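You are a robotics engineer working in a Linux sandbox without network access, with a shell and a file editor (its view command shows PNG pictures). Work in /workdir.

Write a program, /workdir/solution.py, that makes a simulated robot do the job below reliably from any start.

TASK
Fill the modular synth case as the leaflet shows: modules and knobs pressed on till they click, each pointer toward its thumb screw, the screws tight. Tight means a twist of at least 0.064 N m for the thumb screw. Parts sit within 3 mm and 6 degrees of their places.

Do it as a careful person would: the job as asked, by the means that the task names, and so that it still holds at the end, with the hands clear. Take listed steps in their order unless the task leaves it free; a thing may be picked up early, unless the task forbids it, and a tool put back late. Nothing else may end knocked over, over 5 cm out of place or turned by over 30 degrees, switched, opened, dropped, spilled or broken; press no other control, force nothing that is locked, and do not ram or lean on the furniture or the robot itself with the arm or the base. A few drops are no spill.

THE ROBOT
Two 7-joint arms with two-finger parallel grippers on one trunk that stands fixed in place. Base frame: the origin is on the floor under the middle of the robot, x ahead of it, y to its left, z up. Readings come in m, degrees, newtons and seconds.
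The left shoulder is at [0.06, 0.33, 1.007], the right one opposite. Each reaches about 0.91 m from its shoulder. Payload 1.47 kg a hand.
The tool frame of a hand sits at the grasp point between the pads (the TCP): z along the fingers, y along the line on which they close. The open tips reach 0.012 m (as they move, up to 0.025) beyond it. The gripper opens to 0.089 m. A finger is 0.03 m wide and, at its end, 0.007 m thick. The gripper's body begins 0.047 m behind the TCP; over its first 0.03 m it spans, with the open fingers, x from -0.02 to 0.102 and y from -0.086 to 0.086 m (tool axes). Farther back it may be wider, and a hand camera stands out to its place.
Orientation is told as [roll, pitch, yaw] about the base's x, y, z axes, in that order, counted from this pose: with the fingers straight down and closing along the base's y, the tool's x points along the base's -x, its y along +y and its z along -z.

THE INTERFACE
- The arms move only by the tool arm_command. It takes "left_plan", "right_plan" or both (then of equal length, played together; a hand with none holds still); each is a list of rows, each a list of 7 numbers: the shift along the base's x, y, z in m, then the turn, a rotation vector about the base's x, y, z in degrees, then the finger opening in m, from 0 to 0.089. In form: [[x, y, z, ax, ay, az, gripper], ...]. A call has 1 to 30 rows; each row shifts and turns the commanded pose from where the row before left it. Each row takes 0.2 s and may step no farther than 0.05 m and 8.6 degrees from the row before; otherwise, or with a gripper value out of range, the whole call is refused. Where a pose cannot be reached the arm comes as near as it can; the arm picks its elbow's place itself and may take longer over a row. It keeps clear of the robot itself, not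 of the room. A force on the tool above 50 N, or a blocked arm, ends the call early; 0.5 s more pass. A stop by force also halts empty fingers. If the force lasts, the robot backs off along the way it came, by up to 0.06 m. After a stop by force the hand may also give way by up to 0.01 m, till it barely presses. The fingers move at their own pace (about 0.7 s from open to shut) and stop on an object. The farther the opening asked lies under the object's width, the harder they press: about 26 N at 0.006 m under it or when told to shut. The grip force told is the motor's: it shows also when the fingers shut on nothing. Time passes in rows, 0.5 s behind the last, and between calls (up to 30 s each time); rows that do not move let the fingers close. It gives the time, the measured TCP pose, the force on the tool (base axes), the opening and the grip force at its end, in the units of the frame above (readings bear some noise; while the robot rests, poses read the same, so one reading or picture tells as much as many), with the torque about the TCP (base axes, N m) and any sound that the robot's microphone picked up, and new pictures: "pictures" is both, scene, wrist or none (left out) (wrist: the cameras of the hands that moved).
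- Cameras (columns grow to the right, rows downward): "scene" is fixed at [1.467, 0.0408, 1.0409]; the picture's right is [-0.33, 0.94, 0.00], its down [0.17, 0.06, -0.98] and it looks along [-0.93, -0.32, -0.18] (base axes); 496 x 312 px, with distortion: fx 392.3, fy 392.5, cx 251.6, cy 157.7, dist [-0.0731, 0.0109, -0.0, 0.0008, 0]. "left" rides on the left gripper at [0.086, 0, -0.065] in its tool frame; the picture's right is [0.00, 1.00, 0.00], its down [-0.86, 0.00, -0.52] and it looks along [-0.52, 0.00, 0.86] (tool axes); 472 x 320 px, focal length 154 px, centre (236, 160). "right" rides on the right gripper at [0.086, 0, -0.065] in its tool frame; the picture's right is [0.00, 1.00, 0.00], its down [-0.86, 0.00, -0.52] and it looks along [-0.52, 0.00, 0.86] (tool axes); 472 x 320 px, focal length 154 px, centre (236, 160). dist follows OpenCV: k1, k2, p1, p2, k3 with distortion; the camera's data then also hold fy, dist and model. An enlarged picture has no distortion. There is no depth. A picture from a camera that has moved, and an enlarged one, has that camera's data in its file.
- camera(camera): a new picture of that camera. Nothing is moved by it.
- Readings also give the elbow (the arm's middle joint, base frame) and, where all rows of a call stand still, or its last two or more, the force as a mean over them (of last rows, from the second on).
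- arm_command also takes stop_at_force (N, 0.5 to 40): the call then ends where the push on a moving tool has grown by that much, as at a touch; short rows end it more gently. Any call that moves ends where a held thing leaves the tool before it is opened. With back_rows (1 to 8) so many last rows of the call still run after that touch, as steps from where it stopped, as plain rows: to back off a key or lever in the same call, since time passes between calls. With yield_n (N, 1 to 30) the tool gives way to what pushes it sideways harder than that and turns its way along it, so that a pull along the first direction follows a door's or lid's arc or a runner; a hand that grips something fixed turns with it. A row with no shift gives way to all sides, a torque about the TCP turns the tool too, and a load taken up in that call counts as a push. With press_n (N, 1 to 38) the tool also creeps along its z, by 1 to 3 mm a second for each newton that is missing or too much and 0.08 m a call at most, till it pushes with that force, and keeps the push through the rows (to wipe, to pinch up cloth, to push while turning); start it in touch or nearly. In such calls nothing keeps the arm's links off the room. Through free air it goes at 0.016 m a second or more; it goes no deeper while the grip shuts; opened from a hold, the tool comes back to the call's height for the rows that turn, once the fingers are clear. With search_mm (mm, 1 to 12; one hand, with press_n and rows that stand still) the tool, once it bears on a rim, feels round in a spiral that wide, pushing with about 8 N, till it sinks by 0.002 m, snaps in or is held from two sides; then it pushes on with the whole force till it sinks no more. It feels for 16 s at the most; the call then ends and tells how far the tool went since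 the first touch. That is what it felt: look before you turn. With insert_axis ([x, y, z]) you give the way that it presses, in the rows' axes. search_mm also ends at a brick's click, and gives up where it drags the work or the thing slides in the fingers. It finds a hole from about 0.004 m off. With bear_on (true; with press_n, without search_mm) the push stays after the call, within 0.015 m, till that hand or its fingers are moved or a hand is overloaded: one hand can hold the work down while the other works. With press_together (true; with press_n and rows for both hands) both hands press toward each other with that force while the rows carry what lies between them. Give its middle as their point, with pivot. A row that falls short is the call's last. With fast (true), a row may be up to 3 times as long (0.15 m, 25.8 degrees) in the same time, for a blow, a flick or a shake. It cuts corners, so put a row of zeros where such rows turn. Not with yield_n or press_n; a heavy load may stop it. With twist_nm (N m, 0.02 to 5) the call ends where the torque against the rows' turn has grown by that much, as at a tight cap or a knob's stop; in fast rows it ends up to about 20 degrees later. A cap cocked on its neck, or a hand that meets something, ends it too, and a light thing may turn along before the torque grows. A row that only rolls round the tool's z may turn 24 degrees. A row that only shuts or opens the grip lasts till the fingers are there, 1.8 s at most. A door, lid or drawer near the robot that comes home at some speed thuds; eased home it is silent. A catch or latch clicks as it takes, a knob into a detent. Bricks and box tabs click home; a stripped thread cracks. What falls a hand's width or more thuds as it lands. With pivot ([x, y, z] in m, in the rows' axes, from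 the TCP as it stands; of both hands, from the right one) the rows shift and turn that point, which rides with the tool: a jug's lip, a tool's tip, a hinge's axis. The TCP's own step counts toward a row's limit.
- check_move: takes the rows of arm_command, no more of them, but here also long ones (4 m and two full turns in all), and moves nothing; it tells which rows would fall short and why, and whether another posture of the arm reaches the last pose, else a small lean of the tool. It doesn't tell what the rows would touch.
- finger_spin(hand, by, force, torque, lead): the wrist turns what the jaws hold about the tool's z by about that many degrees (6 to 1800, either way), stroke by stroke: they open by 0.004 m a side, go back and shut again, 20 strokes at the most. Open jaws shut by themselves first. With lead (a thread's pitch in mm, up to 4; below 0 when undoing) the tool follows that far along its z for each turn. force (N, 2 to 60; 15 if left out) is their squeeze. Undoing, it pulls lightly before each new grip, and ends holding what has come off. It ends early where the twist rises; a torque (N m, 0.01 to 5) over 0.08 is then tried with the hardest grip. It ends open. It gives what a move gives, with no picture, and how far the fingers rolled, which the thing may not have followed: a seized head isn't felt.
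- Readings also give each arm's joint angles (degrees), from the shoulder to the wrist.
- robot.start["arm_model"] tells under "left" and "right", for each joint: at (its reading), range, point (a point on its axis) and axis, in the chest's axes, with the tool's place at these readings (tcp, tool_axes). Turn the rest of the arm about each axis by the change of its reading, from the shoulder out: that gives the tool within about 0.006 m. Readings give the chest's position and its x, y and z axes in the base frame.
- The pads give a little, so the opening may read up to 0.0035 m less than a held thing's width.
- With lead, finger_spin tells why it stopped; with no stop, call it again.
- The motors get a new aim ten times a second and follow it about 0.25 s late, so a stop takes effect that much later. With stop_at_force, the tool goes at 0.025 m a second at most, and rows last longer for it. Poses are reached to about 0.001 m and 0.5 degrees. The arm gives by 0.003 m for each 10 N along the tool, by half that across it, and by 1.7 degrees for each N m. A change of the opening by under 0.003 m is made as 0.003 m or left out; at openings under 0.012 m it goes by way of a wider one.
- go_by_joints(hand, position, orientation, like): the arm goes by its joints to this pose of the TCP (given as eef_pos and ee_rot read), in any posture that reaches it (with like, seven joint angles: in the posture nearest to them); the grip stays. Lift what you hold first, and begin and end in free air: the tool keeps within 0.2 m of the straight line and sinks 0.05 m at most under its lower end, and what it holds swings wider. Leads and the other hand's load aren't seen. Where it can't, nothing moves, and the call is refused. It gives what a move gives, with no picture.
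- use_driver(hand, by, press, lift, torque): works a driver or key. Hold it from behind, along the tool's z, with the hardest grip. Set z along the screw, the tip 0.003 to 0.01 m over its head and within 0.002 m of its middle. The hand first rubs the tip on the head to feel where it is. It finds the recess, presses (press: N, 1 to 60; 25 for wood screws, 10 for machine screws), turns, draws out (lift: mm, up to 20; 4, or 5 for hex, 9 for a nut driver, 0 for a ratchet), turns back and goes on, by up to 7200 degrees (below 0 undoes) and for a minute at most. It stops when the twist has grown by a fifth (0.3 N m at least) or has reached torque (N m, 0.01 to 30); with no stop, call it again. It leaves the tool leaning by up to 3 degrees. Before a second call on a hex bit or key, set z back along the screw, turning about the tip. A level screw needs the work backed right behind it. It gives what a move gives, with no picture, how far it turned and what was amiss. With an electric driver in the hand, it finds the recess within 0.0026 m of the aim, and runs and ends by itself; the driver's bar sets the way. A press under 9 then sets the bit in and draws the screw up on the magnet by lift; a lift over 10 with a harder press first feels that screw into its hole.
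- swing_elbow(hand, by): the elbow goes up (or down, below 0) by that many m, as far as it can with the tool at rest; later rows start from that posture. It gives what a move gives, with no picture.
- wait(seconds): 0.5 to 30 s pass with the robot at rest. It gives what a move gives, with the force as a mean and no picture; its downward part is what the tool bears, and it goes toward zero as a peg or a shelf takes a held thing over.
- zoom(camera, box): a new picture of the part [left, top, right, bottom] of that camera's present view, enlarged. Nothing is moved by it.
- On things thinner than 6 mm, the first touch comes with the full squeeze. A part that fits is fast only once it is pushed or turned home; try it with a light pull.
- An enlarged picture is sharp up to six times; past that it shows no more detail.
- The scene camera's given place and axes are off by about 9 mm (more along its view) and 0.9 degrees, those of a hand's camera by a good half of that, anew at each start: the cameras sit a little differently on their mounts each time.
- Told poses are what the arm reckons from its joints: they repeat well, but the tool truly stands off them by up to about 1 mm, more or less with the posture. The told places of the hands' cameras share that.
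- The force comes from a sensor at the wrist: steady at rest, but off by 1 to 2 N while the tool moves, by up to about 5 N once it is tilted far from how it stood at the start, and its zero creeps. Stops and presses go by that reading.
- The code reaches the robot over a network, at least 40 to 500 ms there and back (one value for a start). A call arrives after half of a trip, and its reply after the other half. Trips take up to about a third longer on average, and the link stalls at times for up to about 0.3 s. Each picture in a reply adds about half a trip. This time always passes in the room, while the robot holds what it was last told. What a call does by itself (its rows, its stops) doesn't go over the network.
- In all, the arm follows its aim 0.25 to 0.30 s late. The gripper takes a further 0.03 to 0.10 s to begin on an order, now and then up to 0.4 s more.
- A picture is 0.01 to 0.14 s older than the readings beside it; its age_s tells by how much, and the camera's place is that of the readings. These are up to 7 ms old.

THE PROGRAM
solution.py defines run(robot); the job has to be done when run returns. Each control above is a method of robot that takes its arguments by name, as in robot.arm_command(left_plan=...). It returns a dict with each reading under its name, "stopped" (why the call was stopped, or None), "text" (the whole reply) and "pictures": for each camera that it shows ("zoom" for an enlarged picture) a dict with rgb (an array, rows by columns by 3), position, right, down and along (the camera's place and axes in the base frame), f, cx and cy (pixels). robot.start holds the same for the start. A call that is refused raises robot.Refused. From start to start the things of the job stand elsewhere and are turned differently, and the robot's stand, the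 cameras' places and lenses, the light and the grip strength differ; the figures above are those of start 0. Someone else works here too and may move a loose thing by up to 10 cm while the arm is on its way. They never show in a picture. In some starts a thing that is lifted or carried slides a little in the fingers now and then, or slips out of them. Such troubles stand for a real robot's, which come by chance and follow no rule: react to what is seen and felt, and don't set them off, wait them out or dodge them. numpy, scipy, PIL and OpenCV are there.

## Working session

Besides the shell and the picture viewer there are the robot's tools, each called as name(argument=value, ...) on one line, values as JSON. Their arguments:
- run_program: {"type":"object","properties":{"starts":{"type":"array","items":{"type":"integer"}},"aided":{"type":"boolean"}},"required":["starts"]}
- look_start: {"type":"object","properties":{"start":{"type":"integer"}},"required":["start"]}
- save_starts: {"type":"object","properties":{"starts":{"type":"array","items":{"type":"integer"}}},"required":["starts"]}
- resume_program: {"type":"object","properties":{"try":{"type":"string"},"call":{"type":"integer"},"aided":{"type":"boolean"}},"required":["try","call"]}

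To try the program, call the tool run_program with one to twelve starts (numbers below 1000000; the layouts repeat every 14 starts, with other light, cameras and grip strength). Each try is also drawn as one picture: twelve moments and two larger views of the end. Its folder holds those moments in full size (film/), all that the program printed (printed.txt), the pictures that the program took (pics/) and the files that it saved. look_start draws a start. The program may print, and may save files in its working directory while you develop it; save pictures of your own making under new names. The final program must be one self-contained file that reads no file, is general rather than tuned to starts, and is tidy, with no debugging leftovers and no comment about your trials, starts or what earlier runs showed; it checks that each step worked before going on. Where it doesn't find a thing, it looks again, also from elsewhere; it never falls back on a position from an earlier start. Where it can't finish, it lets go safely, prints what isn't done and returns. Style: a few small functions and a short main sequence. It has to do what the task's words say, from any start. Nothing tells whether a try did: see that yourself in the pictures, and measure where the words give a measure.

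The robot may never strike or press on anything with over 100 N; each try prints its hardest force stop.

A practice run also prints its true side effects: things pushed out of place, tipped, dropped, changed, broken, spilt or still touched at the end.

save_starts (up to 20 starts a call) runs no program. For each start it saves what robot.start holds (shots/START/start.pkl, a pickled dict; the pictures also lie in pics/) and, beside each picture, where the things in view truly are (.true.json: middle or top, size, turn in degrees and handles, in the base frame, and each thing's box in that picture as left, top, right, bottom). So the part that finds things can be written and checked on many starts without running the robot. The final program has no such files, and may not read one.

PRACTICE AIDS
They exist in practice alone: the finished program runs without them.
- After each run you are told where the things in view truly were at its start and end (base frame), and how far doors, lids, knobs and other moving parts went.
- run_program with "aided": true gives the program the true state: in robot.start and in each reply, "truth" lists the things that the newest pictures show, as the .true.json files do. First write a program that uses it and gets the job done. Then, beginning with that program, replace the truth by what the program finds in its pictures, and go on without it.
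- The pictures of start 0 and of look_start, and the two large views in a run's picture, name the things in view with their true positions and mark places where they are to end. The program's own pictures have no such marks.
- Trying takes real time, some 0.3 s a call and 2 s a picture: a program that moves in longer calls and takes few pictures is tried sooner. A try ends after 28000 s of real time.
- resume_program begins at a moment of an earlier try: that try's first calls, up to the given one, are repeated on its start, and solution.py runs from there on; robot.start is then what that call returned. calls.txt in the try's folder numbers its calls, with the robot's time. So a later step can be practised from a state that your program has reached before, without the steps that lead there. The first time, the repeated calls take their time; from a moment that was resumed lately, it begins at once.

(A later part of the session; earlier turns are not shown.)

```bash
cd /workdir && wc -l src/*.py && cat src/00_head.py src/10_shapes.py
```

```text
   64 src/00_head.py
  161 src/10_shapes.py
  106 src/20_vision.py
  114 src/25_chart.py
   61 src/30_arm.py
  159 src/35_hand.py
  134 src/40_plan.py
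  195 src/45_look.py
  204 src/50_skills.py
   48 src/60_main.py
 1246 total
"""Fills the modular synth case with the right arm. Lengths are in mm, angles in degrees."""
from functools import cache
from itertools import islice, product

import cv2
import numpy as np
from numpy.linalg import inv, norm
from scipy.ndimage import gaussian_filter1d, maximum_filter1d
from scipy.spatial import ConvexHull
from scipy.spatial.transform import Rotation


class Trouble(Exception):
    """A step did not work."""


# ---------------------------------------------------------------- poses

X, Y, Z = np.eye(3)
DOWN = np.diag([1., -1, -1, 1])


def pose(point=(0, 0, 0), axes=np.eye(3)):
    T = np.eye(4)
    T[:3, :3], T[:3, 3] = axes, point
    return T


def shift(x=0, y=0, z=0):
    return pose((x, y, z))


def twist(v):
    return pose(v[:3], Rotation.from_rotvec(v[3:], degrees=True).as_matrix())


def turn(axis, angle):
    return twist(np.r_[0, 0, 0, axis * angle])


def put(T, points):
    return np.asarray(points) @ T[:3, :3].T + T[:3, 3]


def gap(A, B):
    """The shift and the turn that lead from pose A to pose B, in the base's axes."""
    spin = Rotation.from_matrix(B[..., :3, :3] @ np.swapaxes(A[..., :3, :3], -1, -2))
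    return np.concatenate([B[..., :3, 3] - A[..., :3, 3], spin.as_rotvec(degrees=True)], -1)


def near(A, B, distance, angle):
    d = gap(A, B)
    return norm(d[:3]) < distance and norm(d[3:]) < angle


def heading(v):
    return np.degrees(np.arctan2(v[1], v[0]))


def lean(azimuth, tilt, roll=0):
    """Tool axes with the fingers tilted from straight down toward the azimuth."""
    return turn(Z, azimuth) @ turn(Y, -tilt) @ turn(Z, roll) @ DOWN


# ---------------------------------------------------------------- shapes

def block(x, y, z, bevel=0):
    """Corners of a box; a single number is a half size about zero."""
    spans = np.array([(-s, s) if np.isscalar(s) else s for s in (x, y, z)], float)
    corners = np.array(list(product(*spans)))
    inward = np.sign(spans.mean(1) - corners) * bevel
    return np.vstack([corners + inward * (1 - axis) for axis in np.eye(3)])


def circle(x, y, z, radius, n=24):
    a = np.arange(n) * 2 * np.pi / n
    return np.c_[x + radius * np.cos(a), y + radius * np.sin(a), np.full(n, z)]


def lathe(*profile, y=0):
    return np.vstack([circle(0, y, z, radius) for radius, z in profile])


def line(a, b, step=3, faces=(Z, -Z)):
    """Edge samples: place, direction and the normals of the two faces that meet there."""
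    a, b = np.array(a, float), np.array(b, float)
    n = max(1, round(norm(b - a) / step))
    places = a + (np.arange(n)[:, None] + .5) / n * (b - a)
    return np.stack([places, *(np.tile(v, (n, 1)) for v in ((b - a) / norm(b - a), *faces))], 1)


def loop(points, step=3):
    return np.vstack([line(a, b, step) for a, b in zip(points, np.roll(points, 1, 0))])


class Shape:
    """Convex solids (colour, corners), with the edges of the sharp ones and with the marks that are printed on them."""

    def __init__(self, sharp, blunt=(), marks=(), step=3):
        self.colours, hulls = zip(*((colour, ConvexHull(corners)) for colour, corners in (*sharp, *blunt)))
        self.planes = [np.unique(h.equations.round(6), axis=0) for h in hulls]
        self.frames = np.array([pose((h.max_bound + h.min_bound) / 2) for h in hulls])
        self.halves = np.array([(h.max_bound - h.min_bound) / 2 for h in hulls])
        self.corners = np.vstack([h.points[h.vertices] for h in hulls])
        self.middle = (self.corners.max(0) + self.corners.min(0)) / 2
        self.radius = norm(self.corners - self.middle, axis=1).max()
        edges = [np.zeros((0, 4, 3)), *marks]
        for hull in hulls[:len(sharp)]:
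            normals = hull.equations[:, :3]
            for (i, k), j in np.ndenumerate(hull.neighbors):
                if i < j and normals[i] @ normals[j] < .9999:
                    edges.append(line(*hull.points[np.delete(hull.simplices[i], k)], step, normals[[i, j]]))
        self.edges = np.vstack(edges)

    def crossings(self, starts, ends):
        """Where the lines from the starts (0) to the ends (1) enter and leave each solid."""
        spans = []
        for planes in self.planes:
            outside = starts @ planes[:, :3].T + planes[:, 3] + .15
            rate = (ends - starts) @ planes[:, :3].T + 1e-9
            spans.append([np.where(rate < 0, -outside / rate, -np.inf).max(1), np.where(rate > 0, -outside / rate, np.inf).min(1)])
        return np.swapaxes(spans, 0, 1)


def case_shape():
    marks = [loop(circle(x, SCREW_Y, 38, 1.65, 12)) for x in BAYS.values()]
    for s in (1, -1):
        marks += [line((-72, s * y, 38), (72, s * y, 38), 4) for y in (48.6, 66.7)]
        marks += [loop(circle(s * x, -51.3, 40.2, 4.65, 12)) for x in (85, 98.2)]
        marks += [line((s * 76.4, y - 7, 40), (s * 76.4, y + 7, 40)) for y in (57, -57)]
    cheeks = [('brown', block(x, 69, (0, 44), 1)) for x in ((-119, -107), (107, 119))]
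    walls = [('grey', block(107, y, (0, 37.2))) for y in ((-66.7, -48.5), (48.5, 66.7))]
    walls += [('black', block(x, 64.2, (0, 40))) for x in ((-107, -76.4), (76.4, 107))]
    walls += [(None, block((x - 2, x + 2), 48.5, (0, 34))) for x in DIVIDERS] + [(None, block(107, 60, (0, 8)))]
    return Shape(cheeks, walls, marks, 4)


def module_shape(colour, half, shaft):
    sharp = [('grey', block(half - 2.6, 45, (0, 30))), (colour, block(half, 64.25, (30, 31.7))),
             ('black', block(13, (-26, -14), (31, 52), .9))]
    marks = [loop(circle(0, SCREW_Y, 31.7, 2.5, 12))]
    marks += [loop(circle(s * half * .44, -51.3, 31.8, 4.65, 12)) for s in (1, -1)]
    return Shape(sharp, [('grey', lathe((3, 32), (3, 46), y=SHAFT_Y))] * shaft, marks)


def knob_shape(colour):
    marks = [line((x, .8, 17.1), (x, 9.2, 17.1), .8) for x in (-.95, .95)] + [loop(circle(0, 0, 17, 9.2)), loop(circle(0, 0, 0, 3.2))]
    return Shape([(colour, lathe((9.8, 0), (9.8, 16), (9.2, 17)))], [('grey', block(1, (0, 9.2), (16, 17.2)))], marks, 2)


def finger_shape(x, y, z, radius):
    """A flat piece of a finger, its end at z with rounded corners."""
    rim = np.vstack([circle(s * (x - radius), z - radius, 0, radius, 16) for s in (1, -1)])[:, :2]
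    return np.array([(u, v, w) for (u, w), v in product([*rim, (x, z - 38), (-x, z - 38)], y)])


def finger_tip(opening):
    """How far the finger tips reach beyond the TCP."""
    return np.sqrt(55 ** 2 - (opening / 2 - 9) ** 2) - 29.7


@cache
def hand_shape(opening):
    y, z = opening / 2, finger_tip(opening)
    sharp, blunt = [], [block(26, 52, (-80, -46)), block(38, 52, (-150, -80)), block((-60, -30), 18, (-119, -80))]
    for side in ((1, 1, 1), (1, -1, 1)):
        sharp += [side * finger_shape(half, (y + a, y + b), z - back, r) for half, a, b, back, r in FINGER]
        blunt += [side * block(15, (y + 2, y + 20), (z - 66, z - 38)), side * block(8, (y + 15, y + 43), (z - 88, z - 46))]
    return Shape([('black', s) for s in sharp], [('black', s) for s in blunt], (), 1)


FINGER = [(14.6, 0, 1.5, 1, 3), (16, 1.5, 6.9, 0, 4), (8.5, 6.9, 12.9, 7.5, 7)]
WIDEST, GAPE, CRUISE, SPIN_REACH = 88, 9, 85, 712
POSTURE_LIMITS = (-90, -40, -25, 30, -125, -35, -180), (90, 180, 25, 180, 125, 180, 180)
MIDDLE_POSTURE = np.array([25, 10, 0, 100, 0, 70])
SCREW_Y, SHAFT_Y, DIVIDERS = 56, 18, (-15.24, 25.4)
BAYS = {'oscillator': -45.72, 'noise': 5.08, 'filter': 50.8}
KNOBS = {'blue knob': 'oscillator', 'red knob': 'filter'}
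SCREWS = ('screw 1', 'screw 2', 'screw 3')
SEATS = {**{name: ('case', shift(x, 0, 8)) for name, x in BAYS.items()},
         **{name: (module, shift(0, SCREW_Y, 31.7)) for name, module in zip(SCREWS, BAYS)},
         **{name: (module, shift(0, SHAFT_Y, 34.5)) for name, module in KNOBS.items()}}
SCREW = [('grey', lathe((7.3, 0), (7.9, .7), (7.9, 12.3), (7.3, 13))), ('steel', lathe((.9, -8), (1.9, -6.6), (1.9, 0)))]
SHAPES = {
    'leaflet': Shape([('grey', block(210, (0, 320), (-3, 0)))], [(None, block(208, (2, 318), (-150, -2)))], (), 8),
    'case': case_shape(),
    'oscillator': module_shape('blue', 30.3, True),
    'noise': module_shape('green', 20.15, False),
    'filter': module_shape('red', 25.2, True),
    'block': Shape([('brown', block(54, 18, (0, 16)))], (), [loop(circle(x, 0, 16, 2.6, 12)) for x in (-36, 0, 36)]),
    **{name: knob_shape(name.split()[0]) for name in KNOBS},
    **dict.fromkeys(SCREWS, Shape(SCREW, (), [loop(circle(0, 0, 13, 7.25), .5)], 1)),
    'wall': Shape([], [(None, block(2000, (205, 700), 2000))]),
    'table': Shape([], [(None, block(2000, 2000, (-500, -3)))]),
}
WRIST = Shape([], [(None, s) for s in (block((70, 110), 22, (-100, -60)), block((30, 95), 10, (-150, -90)), block(44, 44, (-250, -150)))])


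def separation(frames, halves, things):
    """The least gap between the things (shape, pose) and each set of boxes (frames, half sizes); below zero they overlap."""
    if len(frames) > 200:
        return np.concatenate([separation(part, halves, things) for part in np.array_split(frames, 2)])
    others = inv(np.vstack([T @ shape.frames for shape, T in things]))
    sizes = np.vstack([shape.halves for shape, _ in things])
    middles = np.tensordot(frames[..., 3], others[:, :3], (-1, -1))
    gaps = norm(np.maximum(abs(middles) - sizes, 0), axis=-1) - norm(halves, axis=1)[:, None]
    i, j, k = np.nonzero(gaps < 20)
    R = others[k, :3, :3] @ frames[i, j, :3, :3]
    own = R.transpose(0, 2, 1)
    axes = np.concatenate([0 * own + np.eye(3), own, np.cross(np.eye(3)[:, None], own[:, None]).reshape(-1, 9, 3)], 1)
    spans = abs(axes @ middles[i, j, k, :, None]) - abs(axes) @ sizes[k, :, None] - abs(axes @ R) @ halves[j, :, None]
    lengths = norm(axes, axis=2)
    gaps[i, j, k] = np.where(lengths > .05, spans[..., 0] / (lengths + 1e-9), -99).max(1)
    return gaps.min((1, 2))


def rests(name):
    """The ways in which a thing can rest on a level top, the usual one first."""
    tilts = {**dict.fromkeys(SCREWS, (90, 180)), **dict.fromkeys(KNOBS, (0, 90, 180)), **dict.fromkeys(BAYS, (0, 85, -85))}
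    ways, shape = [turn(Y, a) for a in tilts.get(name, [0])], SHAPES[name]
    if name == 'leaflet':
        return [turn(X, 56)]
    return [shift(*-put(T, shape.middle)[:2], -put(T, shape.corners)[:, 2].min()) @ T for T in ways]
```

```bash
cd /workdir && cat src/20_vision.py src/25_chart.py
```

```text
# ---------------------------------------------------------------- fitting shapes to pictures

class View:
    """A picture of the hand's camera, with the camera's pose and the hand that may hide things in it."""

    def __init__(self, picture, camera, hand):
        self.rgb = picture['rgb'].astype(np.float32)
        self.f, self.centre = picture['f'], np.array([picture['cx'], picture['cy']]) - .5
        self.camera, self.hand = camera, hand

    def pixels(self, points):
        p = put(inv(self.camera), points)
        return p[..., :2] / np.maximum(p[..., 2:], 1) * self.f + self.centre

    def shows(self, pixels):
        return ((pixels > 2) & (pixels < np.array(self.rgb.shape[1::-1]) - 3)).all(-1)

    def unhidden(self):
        """One at the pixels that the hand does not cover, else zero."""
        rows, columns = self.rgb.shape[:2]
        u, v = np.meshgrid(np.arange(4, columns, 8), np.arange(4, rows, 8))
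        rays = put(self.camera, np.stack([u - self.centre[0], v - self.centre[1], 0 * u + self.f], -1).reshape(-1, 3))
        free = ~hidden(rays, self.camera[:3, 3], [self.hand]).reshape(u.shape)
        return cv2.resize(cv2.erode(free.astype(np.float32), np.ones((3, 3))), (columns, rows))

    def sample(self, pixels):
        return cv2.remap(self.rgb, pixels.astype(np.float32), None, cv2.INTER_LINEAR, borderMode=cv2.BORDER_REPLICATE)


def hidden(points, eye, things, beyond=0):
    """Whether the things cut the lines of sight to the points, or their sequels by that many lengths."""
    cut = np.zeros(len(points), bool)
    for shape, T in things:
        enter, leave = shape.crossings(put(inv(T), points), put(inv(T), eye))
        cut |= (np.maximum(enter, -beyond) < np.minimum(leave, 1)).any(0)
    return cut


def outline(shape, T, eye, others=(), beyond=0):
    """The outline and the marks of a shape, as far as they can be seen from the eye."""
    rays = put(inv(T), eye) - shape.edges[:, 0]
    one, other = np.einsum('nfi,ni->fn', shape.edges[:, 2:], rays / norm(rays, axis=1)[:, None])
    edges = shape.edges[(one * other < 0) & ((one != -other) | (abs(one) > .3))]
    return edges[~hidden(put(T, edges[:, 0]), eye, [(shape, T), *others], beyond)]


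def find_edges(view, T, edges, reach, dark):
    """Looks across each edge for the picture's own: gives its normal, its place along that, and its strength."""
    at, ahead, out = (view.pixels(put(T, edges[:, 0] + .1 * v)) for v in (0, edges[:, 1], edges[:, 2] + edges[:, 3]))
    along = (ahead - at) / (norm(ahead - at, axis=1)[:, None] + 1e-9)
    across = along[:, ::-1] * (-1, 1)
    across[((out - at) * across).sum(1) < 0] *= -1
    step = max(.5, reach / 12)
    offsets = np.arange(-16, 17) * step
    spots = at[:, None] + offsets[:, None] * across[:, None]
    profile = np.mean([view.sample(spots + k * max(1, step) * along[:, None]) for k in range(-2, 3)], 0)
    slope = gaussian_filter1d(profile, max(1, .8 / step), axis=1, order=1)
    strength = np.maximum(slope.mean(2), 0) if dark else norm(slope, axis=2)
    peaks = (strength >= np.roll(strength, 1, 1)) & (strength >= np.roll(strength, -1, 1)) & (abs(offsets) <= reach)
    best = np.argmax(peaks * np.sqrt(strength) * np.exp(-(offsets / reach) ** 2), 1).clip(1, 31)
    a, b, c = (strength[np.arange(len(at)), best + k] for k in (-1, 0, 1))
    offset = offsets[best] + step * np.clip(.5 * (a - c) / np.minimum(a - 2 * b + c, -1e-6), -.5, .5)
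    return across, (at * across).sum(1) + offset, peaks.any(1) * np.clip(b / 4, 0, 1)


def align(scene, spread, reaches):
    """Finds the unknowns that put the edges of shapes on those in the pictures, and the share of edges that agree.

    scene(x) lists (view, shape, pose, things that may hide it); spread tells how far each unknown may be from zero."""
    x, prior, share = np.zeros(len(spread)), np.diag(np.array(spread, float) ** -2), 0
    for reach in reaches:
        found = []
        for (view, shape, T, others), *nudged in zip(scene(x), *(scene(x + d) for d in np.eye(len(x)) * .01)):
            eye, fingers = view.camera[:3, 3], shape is view.hand[0]
            edges = outline(shape, T, eye, others, 3 * fingers)
            edges = edges[view.shows(view.pixels(put(T, edges[:, 0])))]
            if len(edges) > 4:
                width = max(2, reach * view.f / norm(put(T, edges[:, 0].mean(0)) - eye))
                across, target, weight = find_edges(view, T, edges, width, fingers)
                places = np.array([(view.pixels(put(P, edges[:, 0])) * across).sum(1) for P in (T, *(n[2] for n in nudged))])
                found.append(((places[1:] - places[0]).T / .01, places[0] - target, weight, np.full(len(edges), width)))
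        if not found:
            return x, 0
        J, miss, weight, width = (np.concatenate(v) for v in zip(*found))
        step = np.zeros(len(x))
        for softness in (.6, .6, .3, .3, .3):
            w = weight / (1 + ((miss + J @ step) / (softness * width)) ** 2) ** 2 / (width / 2) ** 2
            step = np.linalg.solve(J.T @ (J * w[:, None]) + prior, -J.T @ (w * miss) - prior @ x)
        x += step
        share = np.mean(np.minimum(2 * weight, 1) * (abs(miss + J @ step) < width / 2))
    return x, share


def fit(parts, T, views, others, spread, reaches, axes=np.eye(4)):
    """Refines the pose of a thing made of parts (shape, pose on it); spread is told along and about the axes given."""
    frame = pose(put(T, parts[0][0].middle), axes[:3, :3])
    local = inv(frame) @ T

    def scene(x):
        things = [(shape, frame @ twist(x) @ local @ seat) for shape, seat in parts]
        return [(view, *thing, [view.hand, *things, *others]) for view in views for thing in things]

    x, share = align(scene, spread, reaches)
    return frame @ twist(x) @ local, share


# ---------------------------------------------------------------- searching the table

COLOURS = ('blue', 'red', 'green', 'brown', 'steel', 'grey', 'black')


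def colour_shares(shade):
    """How much each pixel looks like each of the colours; shade is the logarithm of its ratio to white."""
    r, g, b = cv2.GaussianBlur(shade, (0, 0), 1).transpose(2, 0, 1)
    dark = -2.5 * (np.maximum(g, np.maximum(r, b)) + .85)
    plain = 1.5 - 6 * np.hypot(r - g, b - g)
    shares = (3 * (b - r - .42), 3 * (r - g - .35), 4 * (g - np.maximum(r, b)), 3 * np.minimum(g - b - .05, r - g + .1),
              plain, np.minimum(plain, 1 - dark), dark)
    return np.clip(np.stack(shares, -1), 0, 1)


def level_grid(middle, size, cell):
    """Points that cover a level rectangle."""
    x, y = np.meshgrid(*(np.arange(-half, half, cell) for half in size), indexing='ij')
    return np.stack([x, y, 0 * x], -1) + middle


def table_height(views, grid):
    """The height at which the fine patterns of all views lie on each other."""
    def agreement(depth):
        patterns = []
        for view in views:
            pixels = view.pixels(grid - depth * Z)
            shade = np.log(view.sample(pixels).mean(2) + 10)
            fine = cv2.GaussianBlur(shade, (0, 0), .7) - cv2.GaussianBlur(shade, (0, 0), 1)
            patterns.append(np.tanh(300 * fine) * view.shows(pixels))
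        return np.mean(np.sum(patterns, 0) ** 2 - np.sum(np.square(patterns), 0))

    rough = max(np.arange(120, 450, 10), key=agreement)
    return grid[0, 0, 2] - max(rough + np.arange(-10, 22, 2), key=agreement)


def top_view(shape, T, cell):
    """What a resting thing shows from above: some samples of its edges, and some spots of each of its colours."""
    random = np.random.default_rng(0)
    edges = shape.edges @ T[:3, :3].T + np.outer((1, 0, 0, 0), T[:3, 3])
    edges = edges[((edges[:, 2, 2] > .02) != (edges[:, 3, 2] > .02)) & (abs(edges[:, 1, 2]) < .9) & (edges[:, 0, 2] < 64)]
    edges = random.permutation(edges[~hidden(edges[:, 0], 1e5 * Z, [(shape, T)])])[:80]
    corners = put(T, shape.corners)
    floor = random.uniform(corners.min(0), corners.max(0), (900, 3)) * (1, 1, 0)
    enter, leave = shape.crossings(put(inv(T), floor), put(inv(T), floor + Z))
    tops = np.where(enter < leave, leave, -1)
    points, colours = floor + tops.max(0)[:, None] * Z, np.array(shape.colours)[tops.argmax(0)]
    spots = {colour: points[(colours == colour) & (abs(points[:, 2] - 32) < 32)] for colour in COLOURS}
    least = 900 * 6 * cell ** 2 / np.ptp(corners[:, :2], axis=0).prod()
    return edges, {colour: points[:24] for colour, points in spots.items() if len(points) > least}


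class Chart:
    """What some views show of edges and colours, laid out on level planes over a grid on the table."""

    def __init__(self, views, grid, white):
        self.grid, self.cell = grid, norm(grid[0, 1] - grid[0, 0])
        self.planes = np.zeros((17, len(COLOURS) + 2, *grid.shape[:2]), np.float32)
        seen = np.zeros_like(self.planes[:, :1])
        for view in views:
            shade = np.log((view.rgb + 8) / (white + 8))
            pictures = cv2.GaussianBlur(shade, (0, 0), .8), colour_shares(shade), view.unhidden()
            for layer in range(17):
                pixels = view.pixels(grid + 4 * layer * Z).astype(np.float32)
                shade, colours, shown = (cv2.remap(picture, pixels, None, cv2.INTER_LINEAR) for picture in pictures)
                dx, dy = (cv2.Sobel(shade, -1, k, 1 - k) for k in (0, 1))
                edge = np.stack([dx * dx - dy * dy, 2 * dx * dy, dx * dx + dy * dy]).sum(-1)
                shown = cv2.erode(shown, np.ones((3, 3)))
                self.planes[layer] += shown * np.vstack([colours.transpose(2, 0, 1), edge[:2] / (edge[2] + .3)])
                seen[layer] += shown
        self.planes /= seen + .1

    def match(self, shape, rest):
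        """For each cell, the best agreement of a thing that rests there, and its yaw."""
        edges, spots = top_view(shape, rest, self.cell)
        size, pad = self.grid.shape[:2], int((shape.radius + 50) / self.cell)
        planes = np.pad(self.planes, ((0, 0), (0, 0), (pad, pad), (pad, pad)))

        def mean(points, channel, weights=1):
            total = np.zeros(size, np.float32)
            cells = np.rint(points / (self.cell, self.cell, 4) + (pad, pad, 0)).astype(int)
            for (i, j, layer), weight in zip(cells, np.broadcast_to(weights, len(cells)) / len(cells)):
                cv2.scaleAdd(planes[layer, channel, i:i + size[0], j:j + size[1]], weight, total, total)
            return total

        best, yaws = np.zeros(size), np.zeros(size)
        for yaw in np.linspace(0, 360, 2 * int(min(shape.radius, 140) / 2 + 8), endpoint=False):
            spin, double = turn(Z, yaw), np.radians(2 * (heading(edges[:, 1].T) + yaw))
            score = -mean(put(spin, edges[:, 0]), -2, np.cos(double)) - mean(put(spin, edges[:, 0]), -1, np.sin(double))
            for colour, points in spots.items():
                share = mean(put(spin, points), COLOURS.index(colour))
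                if shape.radius < 30 and colour == shape.colours[0]:
                    share -= mean(put(spin, circle(*put(rest, shape.middle), shape.radius + 3, 16)), COLOURS.index(colour))
                score *= np.maximum(share + .05, 0) ** (1 / len(spots))
            yaws[score > best] = yaw
            best = np.maximum(best, score)
        return best, yaws

    def candidates(self, shape, ways, free, apart):
        """The scores and poses at which a thing matches in the free cells, some way apart, the best first."""
        scores, yaws = np.swapaxes([self.match(shape, rest) for rest in ways], 0, 1)
        scores *= free
        while scores.max() > .05:
            k, *cell = np.unravel_index(scores.argmax(), scores.shape)
            place = self.grid[(*cell,)]
            yield scores.max(), shift(*place) @ turn(Z, yaws[(k, *cell)]) @ ways[k]
            scores[:, norm(self.grid - place, axis=2) < apart] = 0


def white_of(views):
    sample = np.vstack([view.rgb[::4, ::4].reshape(-1, 3) for view in views])
    return np.median(sample[sample.min(1) >= np.percentile(sample.min(1), 98)], 0)
```

```bash
cd /workdir && cat src/30_arm.py src/35_hand.py
```

```text
# ---------------------------------------------------------------- the arm

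class Linkage:
    """Forward and inverse kinematics of the right arm, for many postures at once."""

    def __init__(self, start):
        model = start['arm_model']['right']
        chest = pose(np.multiply(start['chest position'], 1000), np.transpose(start['chest axes']))
        self.at = np.array(model['at'])
        self.points = put(chest, np.multiply(model['point'], 1000))
        self.axes = np.array(model['axis']) @ chest[:3, :3].T
        self.axes /= norm(self.axes, axis=1)[:, None]
        self.tool = chest @ pose(np.multiply(model['tcp'], 1000), np.transpose(model['tool_axes']))
        self.low, self.high = np.clip((np.array(model['range']) + (8, -8)).T, *POSTURE_LIMITS)
        self.shoulder = self.points[0]

    def forward(self, q):
        """The tool's poses, and the joints' places and axes."""
        T, points, axes = np.tile(np.eye(4), (len(q), 1, 1)), [], []
        for point, axis, angle in zip(self.points, self.axes, (q - self.at).T):
            points.append(T[:, :3, :3] @ point + T[:, :3, 3])
            axes.append(T[:, :3, :3] @ axis)
            T[:, :3, :3] = T[:, :3, :3] @ Rotation.from_rotvec(angle[:, None] * axis, degrees=True).as_matrix()
            T[:, :3, 3] = points[-1] - T[:, :3, :3] @ point
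        return T @ self.tool, np.stack(points, 1), np.stack(axes, 1)

    def solve(self, goals, q=None):
        """Postures for the tool poses, near q or else with the elbow up, and whether they reach them."""
        rounds = 30 if q is None else 12
        q = self.guess(goals) if q is None else np.array(np.broadcast_to(q, (len(goals), 7)))
        for left in range(rounds, -1, -1):
            T, points, axes = self.forward(q)
            error = gap(T, goals) * (1, 1, 1, 4, 4, 4)
            if not left:
                return q, norm(error, axis=1) < .5
            J = np.concatenate([np.cross(axes, T[:, None, :3, 3] - points) * np.pi / 180, 4 * axes], 2)
            push = (J @ error[..., None])[..., 0]
            J[((q <= self.low) & (push < 0)) | ((q >= self.high) & (push > 0))] = 0
            relax = -q * (0, 0, .15, 0, .03, 0, 0) * (left > 12)
            rest = error[..., None] - J.transpose(0, 2, 1) @ relax[..., None]
            step = relax + (J @ np.linalg.solve(J.transpose(0, 2, 1) @ J + .03 * np.eye(6), rest))[..., 0]
            q = np.clip(q + step / np.maximum(1, abs(step).max(1, keepdims=True) / 15), self.low, self.high)

    def guess(self, goals):
        """Rough postures, from the place of the wrist."""
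        wrist = goals[:, :3, 3] - 247 * goals[:, :3, 2] - self.shoulder
        azimuth, distance = heading(wrist.T), norm(wrist, axis=1)
        bend = 2 * np.degrees(np.arccos(np.clip((distance + 76 * goals[:, 2, 2]) / 649, .3, .98)))
        q = np.zeros((len(goals), 7))
        q[:, 0], q[:, 3] = azimuth, bend + 23
        q[:, 1] = 80 - np.degrees(np.arcsin(wrist[:, 2] / distance)) - .55 * bend
        q[:, 5] = 180 - q[:, 1] - q[:, 3]
        T, _, axes = self.forward(q)
        forearm, hinge = axes[:, 4], axes[:, 5]
        side, ahead = ((goals[:, :3, 2] * v).sum(1) for v in (hinge, np.cross(hinge, forearm)))
        sign = np.where((ahead < -abs(side) - .05) & (ahead > -.6), -1, 1)
        q[:, 4] = np.degrees(np.arctan2(sign * side, sign * ahead + .2))
        q[:, 5] = sign * np.degrees(np.arccos(np.clip((goals[:, :3, 2] * forearm).sum(1), -1, 1)))
        T, _, axes = self.forward(q)
        q[:, 6] = (gap(T, goals)[:, 3:] * axes[:, 6]).sum(1)
        return np.clip(q, self.low, self.high)


class Arm:
    """The right arm: its readings, its plain moves, its camera and what it knows of the things around it."""

    def __init__(self, robot):
        self.robot, self.linkage, self.sounds = robot, Linkage(robot.start), ''
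        self.read(robot.start)
        self.lens = lens = robot.start['pictures']['right']
        axes = Rotation.from_matrix(np.transpose([lens['right'], lens['down'], lens['along']])).as_matrix()
        self.mount = inv(self.tool) @ pose(np.multiply(lens['position'], 1000), axes)
        self.asked, self.failures = WIDEST, 0
        self.places, self.bases = {}, {}
        self.held = self.grasp = self.origin = self.white = self.grid = self.bench = None

    def read(self, reply):
        axes = Rotation.from_euler('xyz', reply['right_ee_rot'], degrees=True).as_matrix() * (-1, 1, -1)
        self.tool = pose(np.multiply(reply['right_eef_pos'], 1000), axes)
        self.opening = reply['right_gripper_width'] * 1000
        self.joints = np.array(reply['right_joint angles'])
        self.sounds += str(reply.get('heard') or '')
        return reply

    def do(self, control, **arguments):
        try:
            return self.read(getattr(self.robot, control)(**arguments))
        except self.robot.Refused as refusal:
            raise Trouble(f'{control} was refused: {refusal}')

    def follow(self, *path, pace=45, rest=0, **options):
        """Goes straight from pose to pose, and gives the last reply."""
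        rows = []
        for A, B in zip((self.tool, *path), path):
            d = gap(A, B)
            n = int(max(norm(d[:3]) / pace, norm(d[3:]) / min(8, pace))) + 1
            rows += [[*d[:3] / n / 1000, *d[3:] / n, self.asked / 1000]] * n
        rows += [[0] * 6 + [self.asked / 1000]] * rest
        for i in range(0, len(rows), 30):
            reply = self.do('arm_command', right_plan=np.array(rows[i:i + 30]).tolist(), **options)
            if reply['stopped']:
                break
        return reply

    def grip(self, opening):
        self.asked = opening
        self.follow(rest=1)

    def view(self, point, radius):
        """A picture that is enlarged to a ball round the point."""
        p = put(inv(self.tool @ self.mount), point)
        size, f = np.array(self.lens['rgb'].shape[1::-1]), self.lens['f']
        half = size / 2 * np.clip(2 * f * radius * norm(p) / p[2] ** 2 / size[1], 1 / 6, 1)
        middle = np.clip(p[:2] / p[2] * f + (self.lens['cx'], self.lens['cy']), half, size - half)
        picture = self.robot.zoom(camera='right', box=[*(middle - half).tolist(), *(middle + half).tolist()])
        return View(picture['pictures']['zoom'], self.tool @ self.mount, (hand_shape(round(self.opening, 1)), self.tool))

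    def things(self, *but):
        return [(SHAPES[name], T) for name, T in self.places.items() if name not in (self.held, *but)]

    def riders(self, name):
        """The things that sit on a thing, and those that sit on them."""
        return [rider for child, base in self.bases.items() if base == name for rider in (child, *self.riders(child))]

    def note(self, name, T):
        """Records the new place of a thing and of its riders."""
        for rider in self.riders(name):
            self.places[rider] = T @ inv(self.places[name]) @ self.places[rider]
        self.places[name] = T

    def outline(self, opening, load):
        """The frames and half sizes of the boxes round the hand and its load, and their corners, in the tool's axes."""
        parts = [(hand_shape(round(opening)), np.eye(4)), (WRIST, np.eye(4)), *([load] if load else [])]
        return [np.vstack(v) for v in zip(*((T @ shape.frames, shape.halves, put(T, shape.corners)) for shape, T in parts))]

    def load(self):
        return self.held and (SHAPES[self.held], inv(self.grasp))

    def raised(self, tools, height=CRUISE):
        """The tool poses, lifted till the hand and its load pass over everything on the table."""
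        tools = np.array(tools)
        lowest = (tools[:, 2, :3] @ self.outline(self.asked, self.load())[2].T).min(1)
        tools[:, 2, 3] = np.maximum(tools[:, 2, 3], self.places['table'][2, 3] + height - lowest)
        return tools

    def room(self, tools, q, opening, things, load=None):
        """The least gap between the things and the arm, at each tool pose with its posture."""
        frames, halves, _ = self.outline(opening, load)
        reached, joints, axes = self.linkage.forward(q)
        links = np.tile(np.eye(4), (len(q), 3, 1, 1))
        elbow, wrist = joints[:, 3] - 75 * axes[:, 3], joints[:, 5] + tools[:, :3, 3] - reached[:, :3, 3]
        links[..., :3, 3] = np.stack([elbow, (elbow + wrist) / 2, wrist], 1)
        frames = np.concatenate([tools[:, None] @ frames, links], 1)
        return separation(frames, np.vstack([halves, np.full((3, 3), 52)]), things)

    def rate(self, tools, opening, things):
        """The room at each tool pose, far below zero where it or the way down to it is out of reach, and the postures."""
        room = np.full(len(tools), -99.)
        if not len(tools):
            return room, np.zeros((0, 7))
        high = self.raised(tools)
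        high[:, 2, 3] = np.maximum(high[:, 2, 3], tools[:, 2, 3] + 90)
        q, good = self.linkage.solve(tools)
        if good.any():
            above, reached = self.linkage.solve(high[good], q[good])
            gaps = np.minimum(self.room(tools[good], q[good], opening, things), self.room(high[good], above, opening, things))
            room[good] = np.where(reached, gaps, -99)
        return room, q

    def move(self, *path, **options):
        stopped = self.follow(*path, **options)['stopped']
        if stopped:
            raise Trouble(f'a move was {stopped}')

    def settle(self, goal):
        for _ in range(3):
            self.move(goal, pace=8, rest=2, stop_at_force=10)
            if near(self.tool, goal, .7, .5):
                return
        if not near(self.tool, goal, 2.5, 1.5):
            raise Trouble('the hand did not get to its place')

    def rise(self):
        high = self.raised([self.tool])[0]
        if not near(self.tool, high, 3, 1):
            self.move(high)

    def skimming(self, path, q):
        """The path at the least heights that leave room, so that a load cannot fall far."""
        levels = np.array([self.raised(shift(z=-999) @ path, height) for height in range(CRUISE, 30, -10)])
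        roomy = [self.room(level, q, self.opening, self.things(), self.load()) > 15 for level in levels[1:]]
        return levels[-maximum_filter1d(-np.cumprod(roomy, 0).sum(0), 3), range(len(path))]

    def route(self, goal, end):
        """Tool poses along the short way of the joints to the end posture, or round by the middle, high enough to be free."""
        steps = max(abs(end - self.joints).max() / 7, norm(gap(self.tool, goal)[:2]) / (18 if self.held else 40))
        t = np.linspace(0, 1, int(steps) + 3)[:, None]
        detour = np.r_[MIDDLE_POSTURE - (self.joints + end)[:6] / 2, 0]
        for share in (0, .4, .8, 1.2):
            q = self.joints + t * (end - self.joints) + share * 4 * t * (1 - t) * detour
            path = self.raised([self.tool, *self.linkage.forward(q[1:-1])[0], goal])
            room = self.room(path, q, self.opening, self.things(), self.load())
            if room.min() > min(12, room[0] - 2, room[-1] - 2):
                return self.skimming(path, q) if self.held else path
        raise Trouble('there is no free way')

    def travel(self, goal):
        """Rises and goes till the tool is at or over the goal; sets the posture right where the arm has twisted itself."""
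        (end,), _ = self.linkage.solve(self.raised([goal]))
        path = self.route(goal, end)
        if not near(self.tool, path[0], 3, 1):
            self.move(path[0], pace=20 if self.held else 45)
        self.move(*path[1:], rest=2)
        if abs(self.joints - self.linkage.solve(path[-1:], end)[0]).max() > 25:
            angles = Rotation.from_matrix(path[-1, :3, :3] * (-1, 1, -1)).as_euler('xyz', degrees=True)
            self.do('go_by_joints', hand='right', position=(path[-1, :3, 3] / 1000).tolist(), orientation=angles.tolist(), like=end.tolist())
        if not near(self.tool, path[-1], 5, 3):
            raise Trouble('the hand did not get to its place')
```

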